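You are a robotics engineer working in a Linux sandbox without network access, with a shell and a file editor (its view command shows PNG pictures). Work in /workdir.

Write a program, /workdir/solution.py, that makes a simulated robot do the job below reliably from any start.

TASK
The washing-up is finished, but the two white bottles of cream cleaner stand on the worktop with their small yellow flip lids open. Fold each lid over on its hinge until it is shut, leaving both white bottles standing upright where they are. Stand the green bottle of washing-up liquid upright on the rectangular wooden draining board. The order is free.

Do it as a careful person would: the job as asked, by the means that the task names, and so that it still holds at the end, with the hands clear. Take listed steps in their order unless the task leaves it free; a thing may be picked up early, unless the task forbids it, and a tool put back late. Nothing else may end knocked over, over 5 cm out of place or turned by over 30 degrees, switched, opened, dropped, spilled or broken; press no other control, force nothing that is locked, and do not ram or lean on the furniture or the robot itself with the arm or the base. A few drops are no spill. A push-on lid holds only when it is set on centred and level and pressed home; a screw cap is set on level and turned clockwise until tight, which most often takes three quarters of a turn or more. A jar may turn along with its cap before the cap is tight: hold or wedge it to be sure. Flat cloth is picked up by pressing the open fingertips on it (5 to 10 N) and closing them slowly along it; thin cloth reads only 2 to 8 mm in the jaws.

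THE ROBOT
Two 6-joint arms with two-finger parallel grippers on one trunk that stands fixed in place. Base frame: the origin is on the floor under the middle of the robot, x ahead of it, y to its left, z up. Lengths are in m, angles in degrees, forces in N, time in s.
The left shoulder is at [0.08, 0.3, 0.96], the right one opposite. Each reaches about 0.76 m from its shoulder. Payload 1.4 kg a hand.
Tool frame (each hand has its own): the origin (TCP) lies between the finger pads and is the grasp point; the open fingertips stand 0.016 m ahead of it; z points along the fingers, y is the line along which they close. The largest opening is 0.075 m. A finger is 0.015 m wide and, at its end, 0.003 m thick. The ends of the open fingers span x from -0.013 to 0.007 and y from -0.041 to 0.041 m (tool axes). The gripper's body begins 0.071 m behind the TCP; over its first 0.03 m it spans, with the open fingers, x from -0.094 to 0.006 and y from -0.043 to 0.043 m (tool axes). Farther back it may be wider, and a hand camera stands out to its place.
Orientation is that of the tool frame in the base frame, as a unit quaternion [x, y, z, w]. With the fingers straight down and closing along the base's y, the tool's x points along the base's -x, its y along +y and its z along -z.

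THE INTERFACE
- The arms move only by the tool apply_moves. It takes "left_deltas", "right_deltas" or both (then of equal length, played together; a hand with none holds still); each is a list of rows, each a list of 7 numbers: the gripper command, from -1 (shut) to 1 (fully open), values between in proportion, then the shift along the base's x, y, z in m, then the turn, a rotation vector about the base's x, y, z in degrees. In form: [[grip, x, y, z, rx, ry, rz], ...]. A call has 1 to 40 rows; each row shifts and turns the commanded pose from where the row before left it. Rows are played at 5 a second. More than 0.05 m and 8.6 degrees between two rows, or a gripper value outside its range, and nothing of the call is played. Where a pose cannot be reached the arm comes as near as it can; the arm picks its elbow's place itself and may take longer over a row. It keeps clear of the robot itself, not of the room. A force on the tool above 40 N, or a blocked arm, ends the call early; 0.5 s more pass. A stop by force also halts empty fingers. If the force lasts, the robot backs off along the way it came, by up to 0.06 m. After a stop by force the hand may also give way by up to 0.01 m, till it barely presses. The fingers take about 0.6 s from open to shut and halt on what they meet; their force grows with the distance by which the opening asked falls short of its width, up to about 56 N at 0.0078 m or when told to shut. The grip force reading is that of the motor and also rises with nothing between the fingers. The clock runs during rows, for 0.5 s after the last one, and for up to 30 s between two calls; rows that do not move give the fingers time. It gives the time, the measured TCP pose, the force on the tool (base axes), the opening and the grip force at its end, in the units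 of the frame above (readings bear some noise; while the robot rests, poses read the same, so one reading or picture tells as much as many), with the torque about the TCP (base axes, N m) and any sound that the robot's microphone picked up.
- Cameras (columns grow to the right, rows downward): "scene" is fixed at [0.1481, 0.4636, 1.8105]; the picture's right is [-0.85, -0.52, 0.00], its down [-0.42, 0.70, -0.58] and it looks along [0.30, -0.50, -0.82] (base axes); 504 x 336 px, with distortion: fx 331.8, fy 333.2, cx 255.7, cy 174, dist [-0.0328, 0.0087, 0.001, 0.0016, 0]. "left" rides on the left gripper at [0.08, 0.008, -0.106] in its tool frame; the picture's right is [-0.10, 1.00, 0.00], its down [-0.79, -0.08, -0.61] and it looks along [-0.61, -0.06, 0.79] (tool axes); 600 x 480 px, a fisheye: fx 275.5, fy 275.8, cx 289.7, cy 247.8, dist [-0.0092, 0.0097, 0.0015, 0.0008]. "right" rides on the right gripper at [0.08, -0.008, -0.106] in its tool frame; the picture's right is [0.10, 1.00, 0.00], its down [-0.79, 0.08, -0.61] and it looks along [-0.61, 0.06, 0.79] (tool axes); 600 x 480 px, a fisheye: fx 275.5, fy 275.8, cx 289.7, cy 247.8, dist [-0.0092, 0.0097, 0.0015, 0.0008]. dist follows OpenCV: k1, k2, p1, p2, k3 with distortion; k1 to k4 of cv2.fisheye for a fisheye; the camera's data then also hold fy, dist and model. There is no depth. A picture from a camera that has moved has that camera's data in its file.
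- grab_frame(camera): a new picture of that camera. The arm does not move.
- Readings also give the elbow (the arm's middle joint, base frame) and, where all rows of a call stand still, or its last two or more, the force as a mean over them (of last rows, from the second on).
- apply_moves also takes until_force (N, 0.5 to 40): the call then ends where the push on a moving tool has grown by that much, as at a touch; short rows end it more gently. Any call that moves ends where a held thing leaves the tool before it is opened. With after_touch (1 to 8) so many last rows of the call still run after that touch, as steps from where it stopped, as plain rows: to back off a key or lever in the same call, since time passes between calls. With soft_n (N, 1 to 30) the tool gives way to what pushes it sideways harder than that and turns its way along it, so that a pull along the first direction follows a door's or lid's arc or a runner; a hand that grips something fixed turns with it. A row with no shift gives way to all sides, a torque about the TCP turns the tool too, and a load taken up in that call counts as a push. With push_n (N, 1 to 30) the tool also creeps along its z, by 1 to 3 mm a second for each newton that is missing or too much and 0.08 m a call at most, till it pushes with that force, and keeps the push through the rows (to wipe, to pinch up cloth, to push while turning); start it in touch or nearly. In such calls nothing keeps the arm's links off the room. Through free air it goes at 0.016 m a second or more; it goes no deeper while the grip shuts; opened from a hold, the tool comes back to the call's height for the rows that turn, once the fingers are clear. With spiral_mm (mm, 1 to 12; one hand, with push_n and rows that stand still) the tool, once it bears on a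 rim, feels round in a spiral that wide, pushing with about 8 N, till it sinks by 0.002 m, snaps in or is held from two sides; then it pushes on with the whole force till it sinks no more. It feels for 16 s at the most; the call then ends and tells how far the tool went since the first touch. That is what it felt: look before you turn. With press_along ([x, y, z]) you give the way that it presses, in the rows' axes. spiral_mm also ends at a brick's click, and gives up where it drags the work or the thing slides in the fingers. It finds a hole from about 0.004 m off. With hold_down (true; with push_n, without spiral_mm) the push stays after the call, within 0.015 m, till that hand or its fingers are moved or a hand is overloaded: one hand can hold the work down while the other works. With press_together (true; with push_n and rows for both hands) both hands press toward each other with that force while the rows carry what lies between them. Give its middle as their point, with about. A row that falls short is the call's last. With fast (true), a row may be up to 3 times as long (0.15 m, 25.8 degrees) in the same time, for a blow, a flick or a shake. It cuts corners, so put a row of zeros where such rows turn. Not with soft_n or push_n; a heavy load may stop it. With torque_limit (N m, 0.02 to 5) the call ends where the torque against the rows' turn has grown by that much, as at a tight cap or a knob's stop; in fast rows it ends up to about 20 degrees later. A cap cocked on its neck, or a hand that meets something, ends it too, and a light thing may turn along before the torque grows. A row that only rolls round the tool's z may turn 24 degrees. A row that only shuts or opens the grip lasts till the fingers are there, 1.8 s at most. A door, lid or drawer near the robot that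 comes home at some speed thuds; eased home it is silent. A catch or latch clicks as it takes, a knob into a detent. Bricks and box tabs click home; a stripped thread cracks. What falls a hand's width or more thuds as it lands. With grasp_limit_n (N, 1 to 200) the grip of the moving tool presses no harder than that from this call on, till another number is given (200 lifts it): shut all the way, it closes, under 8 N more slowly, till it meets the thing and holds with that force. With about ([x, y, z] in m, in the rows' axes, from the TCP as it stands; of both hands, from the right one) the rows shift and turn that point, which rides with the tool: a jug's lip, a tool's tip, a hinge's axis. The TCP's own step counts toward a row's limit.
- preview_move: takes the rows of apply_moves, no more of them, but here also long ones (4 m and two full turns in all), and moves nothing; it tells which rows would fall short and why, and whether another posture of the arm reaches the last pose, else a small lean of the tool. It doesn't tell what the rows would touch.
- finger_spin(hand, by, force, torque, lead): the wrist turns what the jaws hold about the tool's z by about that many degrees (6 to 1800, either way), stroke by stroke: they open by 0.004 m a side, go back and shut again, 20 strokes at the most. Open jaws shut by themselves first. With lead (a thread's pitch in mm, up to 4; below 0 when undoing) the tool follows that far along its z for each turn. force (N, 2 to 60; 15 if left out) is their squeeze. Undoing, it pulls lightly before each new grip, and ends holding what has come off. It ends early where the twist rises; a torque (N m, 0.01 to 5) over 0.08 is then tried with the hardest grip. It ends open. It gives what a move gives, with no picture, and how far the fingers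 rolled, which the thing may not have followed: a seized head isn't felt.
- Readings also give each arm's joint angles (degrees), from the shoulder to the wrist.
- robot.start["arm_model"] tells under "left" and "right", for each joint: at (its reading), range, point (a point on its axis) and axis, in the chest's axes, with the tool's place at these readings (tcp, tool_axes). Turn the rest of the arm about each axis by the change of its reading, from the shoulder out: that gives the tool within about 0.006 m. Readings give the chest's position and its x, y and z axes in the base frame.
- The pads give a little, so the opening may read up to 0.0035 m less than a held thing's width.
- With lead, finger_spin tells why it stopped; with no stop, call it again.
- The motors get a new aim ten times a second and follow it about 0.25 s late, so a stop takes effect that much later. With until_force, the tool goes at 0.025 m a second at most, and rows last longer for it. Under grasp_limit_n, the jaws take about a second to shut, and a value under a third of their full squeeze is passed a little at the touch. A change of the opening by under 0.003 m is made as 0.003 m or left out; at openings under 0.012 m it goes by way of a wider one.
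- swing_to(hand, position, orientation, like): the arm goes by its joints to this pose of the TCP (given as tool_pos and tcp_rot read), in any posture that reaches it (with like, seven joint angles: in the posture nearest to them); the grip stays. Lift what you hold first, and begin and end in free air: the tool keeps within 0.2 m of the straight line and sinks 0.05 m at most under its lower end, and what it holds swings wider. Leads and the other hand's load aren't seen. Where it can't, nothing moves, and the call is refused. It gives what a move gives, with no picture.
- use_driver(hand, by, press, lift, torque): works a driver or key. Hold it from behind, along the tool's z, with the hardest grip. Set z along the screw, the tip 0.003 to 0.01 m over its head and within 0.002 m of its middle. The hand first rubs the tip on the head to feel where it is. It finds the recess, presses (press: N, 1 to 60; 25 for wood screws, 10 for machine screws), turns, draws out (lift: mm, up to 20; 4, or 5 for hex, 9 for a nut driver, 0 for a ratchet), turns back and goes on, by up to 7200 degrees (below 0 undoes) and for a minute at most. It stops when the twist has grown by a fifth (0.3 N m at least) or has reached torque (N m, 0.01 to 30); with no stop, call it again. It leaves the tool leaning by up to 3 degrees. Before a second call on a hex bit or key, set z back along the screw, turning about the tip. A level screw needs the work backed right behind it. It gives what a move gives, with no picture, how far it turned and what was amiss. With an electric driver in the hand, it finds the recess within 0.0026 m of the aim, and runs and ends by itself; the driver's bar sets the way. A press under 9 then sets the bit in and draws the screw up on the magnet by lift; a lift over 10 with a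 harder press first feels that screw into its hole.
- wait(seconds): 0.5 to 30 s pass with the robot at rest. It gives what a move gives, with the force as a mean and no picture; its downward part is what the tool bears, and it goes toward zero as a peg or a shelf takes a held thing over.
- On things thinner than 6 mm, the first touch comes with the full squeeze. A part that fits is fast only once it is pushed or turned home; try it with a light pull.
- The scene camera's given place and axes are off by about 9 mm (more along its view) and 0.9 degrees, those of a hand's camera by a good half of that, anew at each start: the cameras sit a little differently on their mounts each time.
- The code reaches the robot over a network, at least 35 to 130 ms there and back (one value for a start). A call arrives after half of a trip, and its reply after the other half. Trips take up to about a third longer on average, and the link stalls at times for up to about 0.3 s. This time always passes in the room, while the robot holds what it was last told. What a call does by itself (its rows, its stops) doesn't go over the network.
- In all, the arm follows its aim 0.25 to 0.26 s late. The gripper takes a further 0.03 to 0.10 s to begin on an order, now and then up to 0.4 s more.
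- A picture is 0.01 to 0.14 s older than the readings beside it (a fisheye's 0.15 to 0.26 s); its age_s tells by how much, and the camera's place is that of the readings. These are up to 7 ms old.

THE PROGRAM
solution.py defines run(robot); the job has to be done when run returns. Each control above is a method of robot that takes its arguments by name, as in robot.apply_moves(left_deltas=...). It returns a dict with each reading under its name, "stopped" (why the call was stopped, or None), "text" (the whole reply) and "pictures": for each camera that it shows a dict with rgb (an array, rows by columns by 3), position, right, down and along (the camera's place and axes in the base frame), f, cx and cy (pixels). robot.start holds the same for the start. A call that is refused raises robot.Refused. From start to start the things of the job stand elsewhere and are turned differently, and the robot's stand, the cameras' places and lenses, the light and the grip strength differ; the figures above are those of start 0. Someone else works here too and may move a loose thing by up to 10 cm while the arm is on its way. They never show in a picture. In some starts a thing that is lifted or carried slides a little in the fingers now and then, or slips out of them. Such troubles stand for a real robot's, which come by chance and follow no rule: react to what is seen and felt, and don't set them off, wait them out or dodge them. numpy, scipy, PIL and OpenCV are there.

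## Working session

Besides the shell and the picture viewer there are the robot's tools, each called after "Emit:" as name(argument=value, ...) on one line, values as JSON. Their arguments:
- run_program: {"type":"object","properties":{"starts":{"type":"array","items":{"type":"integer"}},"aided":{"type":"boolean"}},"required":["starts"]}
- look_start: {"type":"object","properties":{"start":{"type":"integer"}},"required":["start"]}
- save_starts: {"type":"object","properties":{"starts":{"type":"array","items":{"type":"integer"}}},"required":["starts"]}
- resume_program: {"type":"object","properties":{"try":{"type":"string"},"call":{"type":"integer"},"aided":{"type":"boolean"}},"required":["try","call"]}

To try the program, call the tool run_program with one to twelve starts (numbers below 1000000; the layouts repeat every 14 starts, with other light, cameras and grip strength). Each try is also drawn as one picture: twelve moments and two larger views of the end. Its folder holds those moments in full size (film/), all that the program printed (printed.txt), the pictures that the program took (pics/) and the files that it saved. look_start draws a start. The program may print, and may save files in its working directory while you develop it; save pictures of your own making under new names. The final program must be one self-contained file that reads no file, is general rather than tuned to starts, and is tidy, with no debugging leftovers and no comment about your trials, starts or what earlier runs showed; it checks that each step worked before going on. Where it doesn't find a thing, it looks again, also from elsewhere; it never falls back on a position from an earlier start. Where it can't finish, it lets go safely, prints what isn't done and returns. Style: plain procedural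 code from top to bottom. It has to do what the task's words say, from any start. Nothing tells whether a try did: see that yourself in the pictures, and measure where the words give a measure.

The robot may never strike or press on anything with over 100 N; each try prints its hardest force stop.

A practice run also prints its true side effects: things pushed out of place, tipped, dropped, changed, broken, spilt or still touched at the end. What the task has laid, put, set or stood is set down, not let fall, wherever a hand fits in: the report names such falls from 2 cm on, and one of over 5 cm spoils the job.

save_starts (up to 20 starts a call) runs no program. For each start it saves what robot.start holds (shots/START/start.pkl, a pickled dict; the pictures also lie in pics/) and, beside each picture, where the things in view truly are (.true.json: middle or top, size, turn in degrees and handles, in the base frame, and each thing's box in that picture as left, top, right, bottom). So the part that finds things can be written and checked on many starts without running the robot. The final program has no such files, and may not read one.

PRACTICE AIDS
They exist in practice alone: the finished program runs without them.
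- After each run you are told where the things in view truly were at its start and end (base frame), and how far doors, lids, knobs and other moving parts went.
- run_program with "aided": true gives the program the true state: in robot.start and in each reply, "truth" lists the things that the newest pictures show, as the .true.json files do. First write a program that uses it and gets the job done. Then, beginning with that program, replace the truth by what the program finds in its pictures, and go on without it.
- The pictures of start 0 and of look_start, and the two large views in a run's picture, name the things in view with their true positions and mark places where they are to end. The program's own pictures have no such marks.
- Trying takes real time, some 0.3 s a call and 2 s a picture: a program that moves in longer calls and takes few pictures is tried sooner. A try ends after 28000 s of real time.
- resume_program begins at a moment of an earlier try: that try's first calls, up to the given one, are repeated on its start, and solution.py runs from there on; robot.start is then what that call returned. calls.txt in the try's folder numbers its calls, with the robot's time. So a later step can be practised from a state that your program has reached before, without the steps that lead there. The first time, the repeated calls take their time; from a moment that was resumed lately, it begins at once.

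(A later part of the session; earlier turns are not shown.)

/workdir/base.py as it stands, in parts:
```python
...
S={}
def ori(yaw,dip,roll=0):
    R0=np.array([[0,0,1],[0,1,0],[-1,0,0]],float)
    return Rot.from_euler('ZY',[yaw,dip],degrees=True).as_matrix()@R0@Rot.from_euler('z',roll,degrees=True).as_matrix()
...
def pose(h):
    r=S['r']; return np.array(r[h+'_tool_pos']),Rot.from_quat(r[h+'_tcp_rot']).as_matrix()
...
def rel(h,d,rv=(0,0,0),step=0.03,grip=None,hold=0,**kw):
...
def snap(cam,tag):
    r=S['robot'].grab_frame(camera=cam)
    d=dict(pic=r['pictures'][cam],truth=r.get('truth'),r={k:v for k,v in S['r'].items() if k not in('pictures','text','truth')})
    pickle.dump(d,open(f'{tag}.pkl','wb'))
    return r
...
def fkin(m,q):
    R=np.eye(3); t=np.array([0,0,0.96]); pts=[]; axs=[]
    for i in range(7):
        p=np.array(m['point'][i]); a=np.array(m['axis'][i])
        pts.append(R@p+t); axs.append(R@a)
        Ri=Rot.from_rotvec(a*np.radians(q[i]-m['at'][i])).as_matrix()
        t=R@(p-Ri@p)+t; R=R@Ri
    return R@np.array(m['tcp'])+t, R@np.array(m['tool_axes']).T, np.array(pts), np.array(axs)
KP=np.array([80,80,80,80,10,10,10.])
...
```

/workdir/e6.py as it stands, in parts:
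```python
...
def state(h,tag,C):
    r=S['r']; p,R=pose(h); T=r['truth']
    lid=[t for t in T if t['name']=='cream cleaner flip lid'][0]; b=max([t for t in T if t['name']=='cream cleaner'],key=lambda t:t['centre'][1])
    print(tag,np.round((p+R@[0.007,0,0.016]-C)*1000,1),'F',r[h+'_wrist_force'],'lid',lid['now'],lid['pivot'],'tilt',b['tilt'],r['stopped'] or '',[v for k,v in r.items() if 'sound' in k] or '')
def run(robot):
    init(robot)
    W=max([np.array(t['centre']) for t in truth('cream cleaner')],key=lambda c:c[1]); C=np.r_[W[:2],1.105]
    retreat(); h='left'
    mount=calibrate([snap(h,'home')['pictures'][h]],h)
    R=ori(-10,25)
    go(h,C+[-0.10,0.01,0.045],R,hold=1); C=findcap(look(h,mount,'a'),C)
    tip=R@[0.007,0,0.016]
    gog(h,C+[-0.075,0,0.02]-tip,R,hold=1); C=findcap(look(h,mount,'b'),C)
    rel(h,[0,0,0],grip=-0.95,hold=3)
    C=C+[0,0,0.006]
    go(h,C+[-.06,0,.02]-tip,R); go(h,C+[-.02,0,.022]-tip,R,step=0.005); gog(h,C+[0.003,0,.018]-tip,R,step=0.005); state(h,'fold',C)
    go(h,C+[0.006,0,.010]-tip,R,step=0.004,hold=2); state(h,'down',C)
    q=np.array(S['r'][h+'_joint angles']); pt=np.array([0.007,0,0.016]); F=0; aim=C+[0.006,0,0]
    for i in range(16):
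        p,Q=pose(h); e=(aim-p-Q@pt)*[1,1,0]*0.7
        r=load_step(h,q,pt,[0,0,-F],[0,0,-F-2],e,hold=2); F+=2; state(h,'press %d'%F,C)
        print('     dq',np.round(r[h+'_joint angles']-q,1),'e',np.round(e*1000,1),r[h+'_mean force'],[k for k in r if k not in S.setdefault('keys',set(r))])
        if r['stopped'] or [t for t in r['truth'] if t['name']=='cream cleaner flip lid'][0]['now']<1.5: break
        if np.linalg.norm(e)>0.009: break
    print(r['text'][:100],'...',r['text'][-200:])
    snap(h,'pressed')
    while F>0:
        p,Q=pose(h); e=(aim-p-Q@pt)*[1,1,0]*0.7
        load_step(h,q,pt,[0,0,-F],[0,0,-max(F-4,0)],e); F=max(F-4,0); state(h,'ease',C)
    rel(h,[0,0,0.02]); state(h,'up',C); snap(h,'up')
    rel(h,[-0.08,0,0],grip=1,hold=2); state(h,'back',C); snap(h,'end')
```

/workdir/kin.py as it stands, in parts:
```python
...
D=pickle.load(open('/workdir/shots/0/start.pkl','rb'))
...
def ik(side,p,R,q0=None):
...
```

Emit:
run_program(starts=[1], aided=true)

```text
start 1: the program ran to its end; ended at 32 s after 29 calls; force stops 0; side effects: none; picture: runs/007_start1/film.png
truly, at the start (base frame, m): cream cleaner flip lid middle [0.517, 0.17, 1.122], turned to 120.0 degrees (shut 0.0, open 150.0); second cream cleaner flip lid middle [0.497, -0.03, 1.122], turned to 120.0 degrees (shut 0.0, open 150.0); washing-up liquid middle [0.498, -0.241, 1.012], turned 124.0 degrees; draining board middle [0.75, -0.09, 0.91], turned -90.0 degrees; cream cleaner middle [0.55, 0.17, 1.003], turned 90.0 degrees; end top drawer middle [0.61, -0.277, 0.735], slid to 0.0 (shut 0.0, open 0.4); cream cleaner middle [0.53, -0.03, 1.003], turned 90.0 degrees; sink cupboard right door middle [0.423, 0.198, 0.481], turned to 0.0 degrees (shut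 0.0, open 100.0)
truly, at the end (base frame, m): cream cleaner flip lid middle [0.55, 0.17, 1.112], turned to 5.3 degrees (shut 0.0, open 150.0); second cream cleaner flip lid middle [0.497, -0.03, 1.122], turned to 120.0 degrees (shut 0.0, open 150.0); washing-up liquid middle [0.498, -0.241, 1.012], turned 124.0 degrees; draining board middle [0.75, -0.09, 0.91], turned -90.0 degrees; cream cleaner middle [0.55, 0.17, 1.003], turned 90.0 degrees; cream cleaner middle [0.53, -0.03, 1.003], turned 90.0 degrees; wooden spatula middle [0.702, 0.017, 1.056], turned 164.0 degrees; fork middle [0.774, 0.175, 0.992], turned 68.0 degrees; wooden spoon middle [0.755, 0.041, 1.06], turned 63.0 degrees; enamel jug middle [0.706, -0.01, 1.02], turned -148.0 degrees; magnetic card middle [0.457, -0.598, 1.13], turned -180.0 degrees; pastry brush middle [0.751, -0.023, 1.05], turned -67.0 degrees; soup spoon middle [0.809, 0.207, 0.992], turned 11.0 degrees; magnetic note pad middle [0.476, -0.598, 1.291], turned -180.0 degrees; magnetic card middle [0.541, -0.598, 1.135], turned 180.0 degrees; fork middle [0.846, 0.178, 0.992], turned -68.0 degrees
truly, parts that move: cream cleaner flip lid turns from 0 (shut) to 150 (open) degrees: 120 at the start, 4.7 to 120 on the way, 5.3 at the end; second cream cleaner flip lid turns from 0 (shut) to 150 (open) degrees: 120 at the start, 120 to 120 on the way, 120 at the end; end top drawer slides from 0 (shut) to 400 (open) mm: 0 at the start, 0 to 0 on the way, 0 at the end; sink cupboard right door turns from 0 (shut) to 100 (open) degrees: 0 at the start, 0 to 0 on the way, 0 at the end
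cap [  0.5561   0.1729   1.0767 111.2601] 0.7956989247311828
cap [  0.5602   0.1747   1.0763 112.2676] 0.7629310344827587
fold [ 4.8  0.7 18.7] F [-3.9, 0.4, -1.8] lid 14.1 [0.53, 0.17, 1.107] tilt 0  
down [ 7.9 -0.9 14.1] F [0.3, -0.3, 1.7] lid 7.4 [0.53, 0.17, 1.107] tilt 0  
press 2 [ 8.4 -1.4 12.4] F [3.7, -1.5, 5.7] lid 5.0 [0.53, 0.17, 1.107] tilt 0  
     dq [-0.1  0.   0.   0.5 -0.5 -0.1 -0.1] e [-1.3  0.7 -0. ] [3.84, -0.84, 5.11] []
press 4 [ 7.2 -0.5 11.1] F [-1.5, 0.6, 3.3] lid 4.8 [0.53, 0.17, 1.107] tilt 0  
     dq [-0.1 -0.6  0.   1.7 -1.6 -0.2 -0.2] e [-1.7  1.  -0. ] [2.81, -1.04, 5.73] []
press 6 [ 6.4  0.1 10.7] F [0.0, -0.3, 6.1] lid 4.7 [0.53, 0.17, 1.107] tilt 0  
     dq [-0.2 -0.8  0.   2.  -1.6 -0.3 -0.4] e [-0.8  0.3 -0. ] [0.93, -0.61, 6.11] []
press 8 [ 9.1 -1.8 16.5] F [-1.2, 0.8, -1.1] lid 5.3 [0.53, 0.17, 1.107] tilt 0 stopped in row 4 (left hand): the arm was blocked (hand on something outside); the commanded pose is now the measured one 
     dq [-0.1 -1.   0.   2.2 -3.1 -0.3 -0.2] e [-0.3 -0.1 -0. ] [2.11, -0.05, 9.02] ['stops so far', 'stopped in row 4 (left hand)']
time: 27.2
left_tool_pos: [0.5574, 0.1751, 1.1114]
left_tcp_rot: [0.075, 0.828, -0.05, 0.553]
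left_w ... hest axes: [[1.0, 0.0, 0.0], [0.0, 1.0, 0.0], [0.0, 0.0, 1.0]]
stops so far: 1
stopped in row 4 (left hand): the arm was blocked (hand on something outside); the commanded pose is now the measured one
ease [19.  -3.5 40.2] F [0.8, -1.0, 0.2] lid 5.3 [0.53, 0.17, 1.107] tilt 0  
ease [26.6 -5.4 77.5] F [-1.6, -0.9, -2.8] lid 5.3 [0.53, 0.17, 1.107] tilt 0  
up [ 25.1  -4.6 111.5] F [-3.4, -0.1, -2.6] lid 5.3 [0.53, 0.17, 1.107] tilt 0  
back [-50.5  -5.8 112.5] F [3.5, -0.1, 1.8] lid 5.3 [0.53, 0.17, 1.107] tilt 0
```

```bash
cd /workdir && head -30 runs/007_start1/printed.txt | cut -c1-200
```

```text
cap [  0.5561   0.1729   1.0767 111.2601] 0.7956989247311828
cap [  0.5602   0.1747   1.0763 112.2676] 0.7629310344827587
fold [ 4.8  0.7 18.7] F [-3.9, 0.4, -1.8] lid 14.1 [0.53, 0.17, 1.107] tilt 0  
down [ 7.9 -0.9 14.1] F [0.3, -0.3, 1.7] lid 7.4 [0.53, 0.17, 1.107] tilt 0  
press 2 [ 8.4 -1.4 12.4] F [3.7, -1.5, 5.7] lid 5.0 [0.53, 0.17, 1.107] tilt 0  
     dq [-0.1  0.   0.   0.5 -0.5 -0.1 -0.1] e [-1.3  0.7 -0. ] [3.84, -0.84, 5.11] []
press 4 [ 7.2 -0.5 11.1] F [-1.5, 0.6, 3.3] lid 4.8 [0.53, 0.17, 1.107] tilt 0  
     dq [-0.1 -0.6  0.   1.7 -1.6 -0.2 -0.2] e [-1.7  1.  -0. ] [2.81, -1.04, 5.73] []
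press 6 [ 6.4  0.1 10.7] F [0.0, -0.3, 6.1] lid 4.7 [0.53, 0.17, 1.107] tilt 0  
     dq [-0.2 -0.8  0.   2.  -1.6 -0.3 -0.4] e [-0.8  0.3 -0. ] [0.93, -0.61, 6.11] []
press 8 [ 9.1 -1.8 16.5] F [-1.2, 0.8, -1.1] lid 5.3 [0.53, 0.17, 1.107] tilt 0 stopped in row 4 (left hand): the arm was blocked (hand on something outside); the commanded pose is now the measured on
     dq [-0.1 -1.   0.   2.2 -3.1 -0.3 -0.2] e [-0.3 -0.1 -0. ] [2.11, -0.05, 9.02] ['stops so far', 'stopped in row 4 (left hand)']
time: 27.2
left_tool_pos: [0.5574, 0.1751, 1.1114]
left_tcp_rot: [0.075, 0.828, -0.05, 0.553]
left_w ... hest axes: [[1.0, 0.0, 0.0], [0.0, 1.0, 0.0], [0.0, 0.0, 1.0]]
stops so far: 1
stopped in row 4 (left hand): the arm was blocked (hand on something outside); the commanded pose is now the measured one
ease [19.  -3.5 40.2] F [0.8, -1.0, 0.2] lid 5.3 [0.53, 0.17, 1.107] tilt 0  
ease [26.6 -5.4 77.5] F [-1.6, -0.9, -2.8] lid 5.3 [0.53, 0.17, 1.107] tilt 0  
up [ 25.1  -4.6 111.5] F [-3.4, -0.1, -2.6] lid 5.3 [0.53, 0.17, 1.107] tilt 0  
back [-50.5  -5.8 112.5] F [3.5, -0.1, 1.8] lid 5.3 [0.53, 0.17, 1.107] tilt 0  
```

```bash
cd /workdir
python3 - <<'EOF'
s=open('/workdir/e6.py').read()
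i=s.index("    for i in range(16):")
s=s[:i]+'''    for F in (4,7,10,13,16,20,25):
        p,Q=pose(h); e=(aim-p-Q@pt)*[1,1,0]*0.7
        t0=S['r']['time']; r=rel(h,e,hold=7,push_n=F,press_along=[0,0,-1],hold_down=True); state(h,'press %d'%F,C)
        print('     t',round(r['time']-t0,1),'dq',np.round(r[h+'_joint angles']-q,1),'e',np.round(e*1000,1),r.get(h+'_mean force'),[(k,r[k]) for k in r if k not in S.setdefault('keys',set(r))])
        if F==4: print(r['text'][-300:])
        if r['stopped'] or [t for t in r['truth'] if t['name']=='cream cleaner flip lid'][0]['now']<1.5: break
        if np.linalg.norm(e)>0.009: break
    snap(h,'pressed')
    rel(h,[0,0,0],hold=3); state(h,'still',C)
    for i in range(3):
        rel(h,[0,0,0.02]); state(h,'up',C)
    snap(h,'up')
    rel(h,[-0.08,0,0],grip=1,hold=2); state(h,'back',C); snap(h,'end')
'''
open('/workdir/e7.py','w').write(s)
EOF
cat base.py vis.py e7.py > solution.py
```

```text
(no output)
```

Emit:
run_program(starts=[1], aided=true)

```text
start 1: the program ran to its end; ended at 36 s after 30 calls; force stops 0; side effects: none; picture: runs/008_start1/film.png
truly, at the start (base frame, m): cream cleaner flip lid middle [0.517, 0.17, 1.122], turned to 120.0 degrees (shut 0.0, open 150.0); second cream cleaner flip lid middle [0.497, -0.03, 1.122], turned to 120.0 degrees (shut 0.0, open 150.0); washing-up liquid middle [0.498, -0.241, 1.012], turned 124.0 degrees; draining board middle [0.75, -0.09, 0.91], turned -90.0 degrees; cream cleaner middle [0.55, 0.17, 1.003], turned 90.0 degrees; end top drawer middle [0.61, -0.277, 0.735], slid to 0.0 (shut 0.0, open 0.4); cream cleaner middle [0.53, -0.03, 1.003], turned 90.0 degrees; sink cupboard right door middle [0.423, 0.198, 0.481], turned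 to 0.0 degrees (shut 0.0, open 100.0)
truly, at the end (base frame, m): cream cleaner flip lid middle [0.55, 0.17, 1.112], turned to 5.3 degrees (shut 0.0, open 150.0); second cream cleaner flip lid middle [0.497, -0.03, 1.122], turned to 120.0 degrees (shut 0.0, open 150.0); washing-up liquid middle [0.498, -0.241, 1.012], turned 124.0 degrees; draining board middle [0.75, -0.09, 0.91], turned -90.0 degrees; cream cleaner middle [0.55, 0.17, 1.003], turned 90.0 degrees; cream cleaner middle [0.53, -0.03, 1.003], turned 90.0 degrees; wooden spatula middle [0.702, 0.017, 1.056], turned 164.0 degrees; fork middle [0.774, 0.175, 0.992], turned 68.0 degrees; wooden spoon middle [0.755, 0.041, 1.06], turned 63.0 degrees; enamel jug middle [0.706, -0.01, 1.02], turned -148.0 degrees; pastry brush middle [0.751, -0.023, 1.05], turned -67.0 degrees; magnetic card middle [0.457, -0.598, 1.13], turned -180.0 degrees; soup spoon middle [0.809, 0.207, 0.992], turned 11.0 degrees; magnetic note pad middle [0.476, -0.598, 1.291], turned -180.0 degrees; cutlery drainer middle [0.81, 0.165, 0.97], turned -90.0 degrees; fork middle [0.846, 0.178, 0.992], turned -68.0 degrees
truly, parts that move: cream cleaner flip lid turns from 0 (shut) to 150 (open) degrees: 120 at the start, 4.7 to 120 on the way, 5.3 at the end; second cream cleaner flip lid turns from 0 (shut) to 150 (open) degrees: 120 at the start, 120 to 120 on the way, 120 at the end; end top drawer slides from 0 (shut) to 400 (open) mm: 0 at the start, 0 to 0 on the way, 0 at the end; sink cupboard right door turns from 0 (shut) to 100 (open) degrees: 0 at the start, 0 to 0 on the way, 0 at the end
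cap [  0.5564   0.1729   1.076  110.7423] 0.7431693989071039
cap [  0.5605   0.1747   1.0763 112.3157] 0.7489361702127659
fold [ 3.6 -0.6 18.8] F [-7.2, 1.9, -5.2] lid 15.7 [0.53, 0.17, 1.107] tilt 0  
down [ 8.  -0.9 15.4] F [0.5, -0.1, 1.9] lid 10.1 [0.53, 0.17, 1.107] tilt 0  
press 4 [17.  -2.9 12.1] F [3.5, -1.1, 5.2] lid 5.0 [0.53, 0.17, 1.107] tilt 0  
     t 2.1 dq [ 0.  -0.2  0.   4.  -7.2  0.   0. ] e [-1.4  0.7 -0. ] [4.83, -2.1, 4.97] []
ight_grasp_force: 0.0
right_joint angles: [10.6, -38.9, 0.0, 103.0, 64.0, 98.0, 6.6]
right_elbow: [-0.083, -0.327, 1.1661]
left joints allow a turn about the tool's z of: [120.0, -110.0]
chest position: [-0.0001, -0.0002, 0.9599]
chest axes: [[1.0, 0.0, 0.0001], [0.0, 1.0, 0.0], [-0.0001, 0.0, 1.0]]
press 7 [13.3 -2.2 10.5] F [4.7, -1.1, 6.4] lid 4.9 [0.53, 0.17, 1.107] tilt 0  
     t 2.2 dq [  0.   -2.6   0.    9.7 -13.6   0.    0. ] e [-7.7  2.  -0. ] [4.15, -1.62, 5.9] []
press 10 [14.1 -2.4  9.2] F [2.2, -1.0, 6.8] lid 4.7 [0.53, 0.17, 1.107] tilt 0  
     t 2.1 dq [  0.   -4.    0.   15.  -21.3   0.    0. ] e [-5.1  1.6 -0. ] [3.09, -1.45, 7.02] []
press 13 [16.2 -3.5 15.2] F [-2.2, 0.8, 0.0] lid 5.3 [0.53, 0.17, 1.107] tilt 0 stopped in row 8 (left hand): the arm was blocked (hand on something outside); the commanded pose is now the measured one 
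     t 2.7 dq [  0.   -5.3   0.   21.  -32.2   0.    0.2] e [-5.7  1.7 -0. ] [2.06, -0.93, 8.22] [('stops so far', 1), ('stopped in row 8 (left hand)', 'the arm was blocked (hand on something outside); the commanded pose is now the measured one')]
still [15.1 -3.2 11.9] F [-1.5, 0.5, -1.0] lid 5.3 [0.53, 0.17, 1.107] tilt 0  
up [14.3 -2.7 20.1] F [0.3, -0.3, -3.0] lid 5.3 [0.53, 0.17, 1.107] tilt 0  
up [15.5 -2.4 41.9] F [-0.8, 0.5, -2.4] lid 5.3 [0.53, 0.17, 1.107] tilt 0  
up [15.3 -2.3 63.1] F [-3.0, 0.7, -3.1] lid 5.3 [0.53, 0.17, 1.107] tilt 0  
back [-61.4  -2.9  72.3] F [3.3, 0.1, 1.6] lid 5.3 [0.53, 0.17, 1.107] tilt 0
```

```bash
cd /workdir
cat > t3.py <<'EOF'
from kin import *
from base import fkin,KP
np.set_printoptions(precision=3,suppress=True,linewidth=170)
m=D['arm_model']['left']; pt=np.array([0.007,0,0.016])
for T in ([0.51,0.3,1.115],[0.56,0.3,1.115],[0.56,0.1,1.115],[0.55,0.0,1.115]):
    T=np.array(T); az=np.degrees(np.arctan2(T[1]-0.3,T[0]-0.06)); print(T,round(az))
    for dy in (0,-20,-40,-60,-80):
        best=None
        for dip in range(0,80,5):
          for roll in (0,-45,45):
            R=ori(az+dy,dip,roll); q,e=ik('left',T-R@pt,R)
            if e>3e-4: continue
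            P,Q,pts,axs=fkin(m,q); lev=np.sum(axs*np.cross(T-pts,[0,0,1]),1)
            c=np.sum(lev**2/KP); k=np.abs(lev[4:]).max()
            if best is None or k<best[0]: best=(k,dip,roll,lev,c,q)
        if best: print('  dyaw',dy,'dip',best[1],'roll',best[2],'lev',best[3][[1,3,4,5,6]],'mm/N %.1f'%(best[4]*1000),'q',np.round(best[5]))
EOF
python3 t3.py
```

```text
[0.51  0.3   1.115] 0
  dyaw 0 dip 55 roll 0 lev [-0.43  -0.293 -0.105  0.    -0.   ] mm/N 4.5 q [-0. 31.  0. 31. 83. 90. -0.]
  dyaw -20 dip 55 roll -45 lev [-0.425 -0.271 -0.088 -0.058  0.021] mm/N 4.3 q [-9. 36.  0. 25. 88. 74. 21.]
  dyaw -40 dip 45 roll -45 lev [-0.418 -0.27  -0.071 -0.09   0.025] mm/N 4.5 q [-13.  34.   0.  32.  83.  55.   1.]
  dyaw -60 dip 0 roll -45 lev [-0.39  -0.302 -0.056  0.     0.036] mm/N 3.5 q [-24.  20.   0.  97. -27.   6.  45.]
[0.56  0.3   1.115] 0
  dyaw 0 dip 50 roll 45 lev [-0.478 -0.334 -0.134  0.034 -0.023] mm/N 6.2 q [  5.  33.   0.  33.  74.  93. -41.]
  dyaw -20 dip 45 roll -45 lev [-0.473 -0.327 -0.121 -0.062  0.025] mm/N 6.0 q [-9. 34.  0. 35. 70. 70. 23.]
  dyaw -40 dip 35 roll -45 lev [-0.464 -0.306 -0.092 -0.097  0.03 ] mm/N 5.7 q [-15.  37.   0.  35.  69.  48.   6.]
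  dyaw -60 dip 0 roll -45 lev [-0.444 -0.314 -0.064  0.     0.036] mm/N 4.2 q [-22.  30.   0.  83. -23.   8.  45.]
[0.56  0.1   1.115] -22
  dyaw 0 dip 45 roll 45 lev [-0.517 -0.349 -0.152  0.032 -0.026] mm/N 7.3 q [ 27.  39.   0.  26.  70.  93. -42.]
  dyaw -20 dip 40 roll -45 lev [-0.511 -0.339 -0.137 -0.062  0.028] mm/N 7.0 q [12. 41.  0. 26. 67. 68. 25.]
  dyaw -40 dip 30 roll -45 lev [-0.501 -0.304 -0.104 -0.095  0.031] mm/N 6.4 q [ 7. 48.  0. 18. 69. 45. 10.]
  dyaw -60 dip 0 roll -45 lev [-0.485 -0.321 -0.07   0.     0.036] mm/N 4.9 q [  2.  38.   0.  69. -17.  10.  45.]
[0.55  0.    1.115] -31
  dyaw 0 dip 35 roll 0 lev [-0.555 -0.395 -0.181  0.    -0.   ] mm/N 9.1 q [31. 37.  0. 34. 53. 90. -0.]
  dyaw -20 dip 30 roll -45 lev [-0.546 -0.395 -0.164 -0.056  0.031] mm/N 8.8 q [21. 35.  0. 45. 44. 64. 29.]
  dyaw -40 dip 20 roll -45 lev [-0.534 -0.357 -0.123 -0.081  0.034] mm/N 7.5 q [16. 42.  0. 39. 41. 39. 19.]
  dyaw -60 dip 5 roll -45 lev [-0.525 -0.302 -0.068 -0.073  0.036] mm/N 5.7 q [13. 58.  0. 24. 32. 13. 22.]
```

```bash
cd /workdir && cat > t3.py <<'EOF'
from kin import *
from base import fkin,KP
np.set_printoptions(precision=2,suppress=True,linewidth=170)
m=D['arm_model']['left']; pt=np.array([0.007,0,0.016])
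for T in ([0.56,0.17,1.115],[0.54,-0.05,1.115]):
    T=np.array(T); az=np.degrees(np.arctan2(T[1]-0.3,T[0]-0.06)); print(T,round(az))
    for dy in (-30,-40,-50,-60):
        for dip in (5,10,20,30,40):
            R=ori(az+dy,dip,0); q,e=ik('left',T-R@pt,R)
            if e>3e-4: continue
            P,Q,pts,axs=fkin(m,q); lev=np.sum(axs*np.cross(T-pts,[0,0,1]),1)
            c=np.sum(lev**2/KP)
            print('  dyaw',dy,'dip',dip,'lev',lev[[1,3,4,5,6]],'mm/N %.1f'%(c*1000),'q',np.round(q))
EOF
python3 t3.py
```

```text
[0.56 0.17 1.11] -15
  dyaw -30 dip 5 lev [-0.48 -0.45 -0.2  -0.01 -0.  ] mm/N 9.5 q [  1.   7.   0. 104. -14.  47.  -5.]
  dyaw -30 dip 10 lev [-0.48 -0.45 -0.2  -0.03 -0.  ] mm/N 9.4 q [ 2.  8.  0. 98. -2. 48. -9.]
  dyaw -30 dip 20 lev [-0.49 -0.43 -0.18 -0.04 -0.  ] mm/N 8.8 q [  3.  12.   0.  83.  21.  52. -17.]
  dyaw -30 dip 30 lev [-0.49 -0.4  -0.16 -0.05 -0.  ] mm/N 7.8 q [  5.  20.   0.  63.  43.  57. -22.]
  dyaw -30 dip 40 lev [-0.49 -0.34 -0.14 -0.05 -0.  ] mm/N 6.5 q [  7.  36.   0.  31.  69.  62. -26.]
  dyaw -40 dip 5 lev [-0.47 -0.42 -0.17 -0.02 -0.  ] mm/N 8.0 q [ -2.  12.   0.  98. -10.  34.  -8.]
  dyaw -40 dip 10 lev [-0.48 -0.42 -0.17 -0.04 -0.  ] mm/N 8.0 q [ -1.  13.   0.  91.   4.  35. -14.]
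  dyaw -40 dip 20 lev [-0.48 -0.4  -0.15 -0.07 -0.  ] mm/N 7.7 q [  1.  18.   0.  74.  30.  41. -25.]
  dyaw -40 dip 30 lev [-0.49 -0.37 -0.14 -0.07 -0.  ] mm/N 7.0 q [  3.  27.   0.  52.  54.  47. -32.]
  dyaw -50 dip 5 lev [-0.47 -0.39 -0.14 -0.04 -0.  ] mm/N 6.7 q [ -4.  18.   0.  89.  -3.  22. -13.]
  dyaw -50 dip 10 lev [-0.47 -0.38 -0.13 -0.07 -0.  ] mm/N 6.8 q [ -3.  20.   0.  80.  16.  24. -23.]
  dyaw -50 dip 20 lev [-0.48 -0.36 -0.12 -0.09 -0.  ] mm/N 6.7 q [ -1.  27.   0.  59.  46.  31. -37.]
  dyaw -50 dip 30 lev [-0.48 -0.31 -0.11 -0.09 -0.  ] mm/N 6.1 q [  1.  42.   0.  24.  76.  39. -45.]
  dyaw -60 dip 5 lev [-0.47 -0.35 -0.1  -0.08 -0.  ] mm/N 5.8 q [ -5.  26.   0.  74.  16.  11. -26.]
  dyaw -60 dip 10 lev [-0.47 -0.33 -0.09 -0.11 -0.  ] mm/N 6.2 q [ -4.  31.   0.  59.  43.  15. -42.]
[ 0.54 -0.05  1.11] -36
  dyaw -30 dip 5 lev [-0.56 -0.46 -0.21 -0.01 -0.  ] mm/N 10.9 q [ 25.  23.   0.  83. -10.  49.  -4.]
  dyaw -30 dip 10 lev [-0.56 -0.45 -0.2  -0.03 -0.  ] mm/N 10.6 q [25. 25.  0. 76.  2. 50. -9.]
  dyaw -30 dip 20 lev [-0.57 -0.43 -0.19 -0.04 -0.  ] mm/N 9.9 q [ 27.  32.   0.  56.  28.  53. -16.]
  dyaw -40 dip 5 lev [-0.56 -0.43 -0.18 -0.02 -0.  ] mm/N 9.4 q [22. 29.  0. 75. -5. 36. -7.]
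  dyaw -40 dip 10 lev [-0.56 -0.42 -0.17 -0.04 -0.  ] mm/N 9.3 q [ 23.  31.   0.  66.  10.  38. -13.]
  dyaw -40 dip 20 lev [-0.56 -0.39 -0.16 -0.06 -0.  ] mm/N 8.7 q [ 24.  41.   0.  39.  41.  42. -23.]
  dyaw -50 dip 5 lev [-0.55 -0.4  -0.15 -0.03 -0.  ] mm/N 8.0 q [ 20.  36.   0.  62.   4.  25. -11.]
  dyaw -50 dip 10 lev [-0.55 -0.38 -0.14 -0.06 -0.  ] mm/N 8.0 q [ 21.  40.   0.  50.  23.  27. -21.]
  dyaw -60 dip 5 lev [-0.55 -0.35 -0.11 -0.06 -0.  ] mm/N 6.9 q [ 19.  49.   0.  38.  24.  14. -21.]
```

```bash
cd /workdir && ls && cat base.py
```

```text
base.py
cam.py
e1.py
e2.py
e3.py
e4.py
e5.py
e6.py
e7.py
fingerfit.py
kin.py
mont.py
mounts.pkl
mp.py
pics
runs
shape.pkl
shapefit.py
shots
solution.py
start0
t1.py
t2.py
t3.py
tmp
vis.py
import numpy as np, cv2, pickle, time
from scipy.spatial.transform import Rotation as Rot
np.set_printoptions(precision=4,suppress=True,linewidth=170)
S={}
def ori(yaw,dip,roll=0):
    R0=np.array([[0,0,1],[0,1,0],[-1,0,0]],float)
    return Rot.from_euler('ZY',[yaw,dip],degrees=True).as_matrix()@R0@Rot.from_euler('z',roll,degrees=True).as_matrix()
def init(robot):
    S['robot']=robot; S['r']=robot.start; S['grip']={'left':1,'right':1}; S['n']=0; S['log']=[]
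def pose(h):
    r=S['r']; return np.array(r[h+'_tool_pos']),Rot.from_quat(r[h+'_tcp_rot']).as_matrix()
def show(h,tag=''):
    r=S['r']; p,R=pose(h)
    print(tag,h,'t',r['time'],'p',p,'yaw %.1f dip %.1f yz %.1f'%(np.degrees(np.arctan2(R[1,2],R[0,2])),-np.degrees(np.arcsin(R[2,2])),np.degrees(np.arcsin(R[2,1]))),'F',r[h+'_wrist_force'],'w',r[h+'_grip_width'],r[h+'_grasp_force'],'q',r[h+'_joint angles'],r['stopped'],r.get('sound',''))
def rel(h,d,rv=(0,0,0),step=0.03,grip=None,hold=0,**kw):
    d=np.array(d,float); rv=np.array(rv,float)
    if grip is not None: S['grip'][h]=grip
    n=int(max(1,np.ceil(np.linalg.norm(d)/step),np.ceil(np.linalg.norm(rv)/7)))
    g=S['grip'][h]
    rows=[[g,*(d/n),*(rv/n)] for _ in range(n)]+[[g,0,0,0,0,0,0]]*hold
    rows=[[float(v) for v in r] for r in rows]
    S['r']=S['robot'].apply_moves(**{h+'_deltas':rows},**kw)
    return S['r']
def go(h,p,R=None,**kw):
    p0,R0=pose(h)
    rv=np.zeros(3) if R is None else Rot.from_matrix(R@R0.T).as_rotvec(degrees=True)
    return rel(h,np.array(p)-p0,rv,**kw)
def snap(cam,tag):
    r=S['robot'].grab_frame(camera=cam)
    d=dict(pic=r['pictures'][cam],truth=r.get('truth'),r={k:v for k,v in S['r'].items() if k not in('pictures','text','truth')})
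    pickle.dump(d,open(f'{tag}.pkl','wb'))
    return r
def truth(name,r=None):
    return [t for t in (r or S['robot'].start)['truth'] if t['name']==name]
def gog(h,p,R=None,n=2,**kw):
    go(h,p,R,**kw)
    for i in range(n-1):
        if np.linalg.norm(pose(h)[0]-p)>0.002: go(h,p,R)
def retreat():
    for h,s in(('right',-1),('left',1)):
        p,R=pose(h)
        go(h,[p[0]-0.035,p[1],max(p[2],0.95)+0.06],ori(0,min(75,-np.degrees(np.arcsin(R[2,2]))-5)))
        p,R=pose(h)
        go(h,[min(p[0],0.40),p[1],1.12],ori(0,50))
        go(h,[0.27,s*0.28,1.14],ori(0,38),hold=1)
def fkin(m,q):
    R=np.eye(3); t=np.array([0,0,0.96]); pts=[]; axs=[]
    for i in range(7):
        p=np.array(m['point'][i]); a=np.array(m['axis'][i])
        pts.append(R@p+t); axs.append(R@a)
        Ri=Rot.from_rotvec(a*np.radians(q[i]-m['at'][i])).as_matrix()
        t=R@(p-Ri@p)+t; R=R@Ri
    return R@np.array(m['tcp'])+t, R@np.array(m['tool_axes']).T, np.array(pts), np.array(axs)
KP=np.array([80,80,80,80,10,10,10.])
def loaded(h,q,pt,F):
    m=S['robot'].start['arm_model'][h]
    P,Q,pts,axs=fkin(m,q)
    tau=np.sum(axs*np.cross(P+Q@pt-pts,F),1)
    return fkin(m,q+np.degrees(tau/KP))[:2]
def load_step(h,q,pt,F0,F1,shift=(0,0,0),n=2,hold=0):
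    rows=[]; P0,Q0=loaded(h,q,pt,np.array(F0,float))
    for i in range(1,n+1):
        P1,Q1=loaded(h,q,pt,np.array(F0)+(np.array(F1)-np.array(F0))*i/n)
        rows.append([float(v) for v in [S['grip'][h],*(P1-P0+np.array(shift)/n),*Rot.from_matrix(Q1@Q0.T).as_rotvec(degrees=True)]]); P0,Q0=P1,Q1
    S['r']=S['robot'].apply_moves(**{h+'_deltas':rows+[[S['grip'][h],0,0,0,0,0,0]]*hold})
    return S['r']
```

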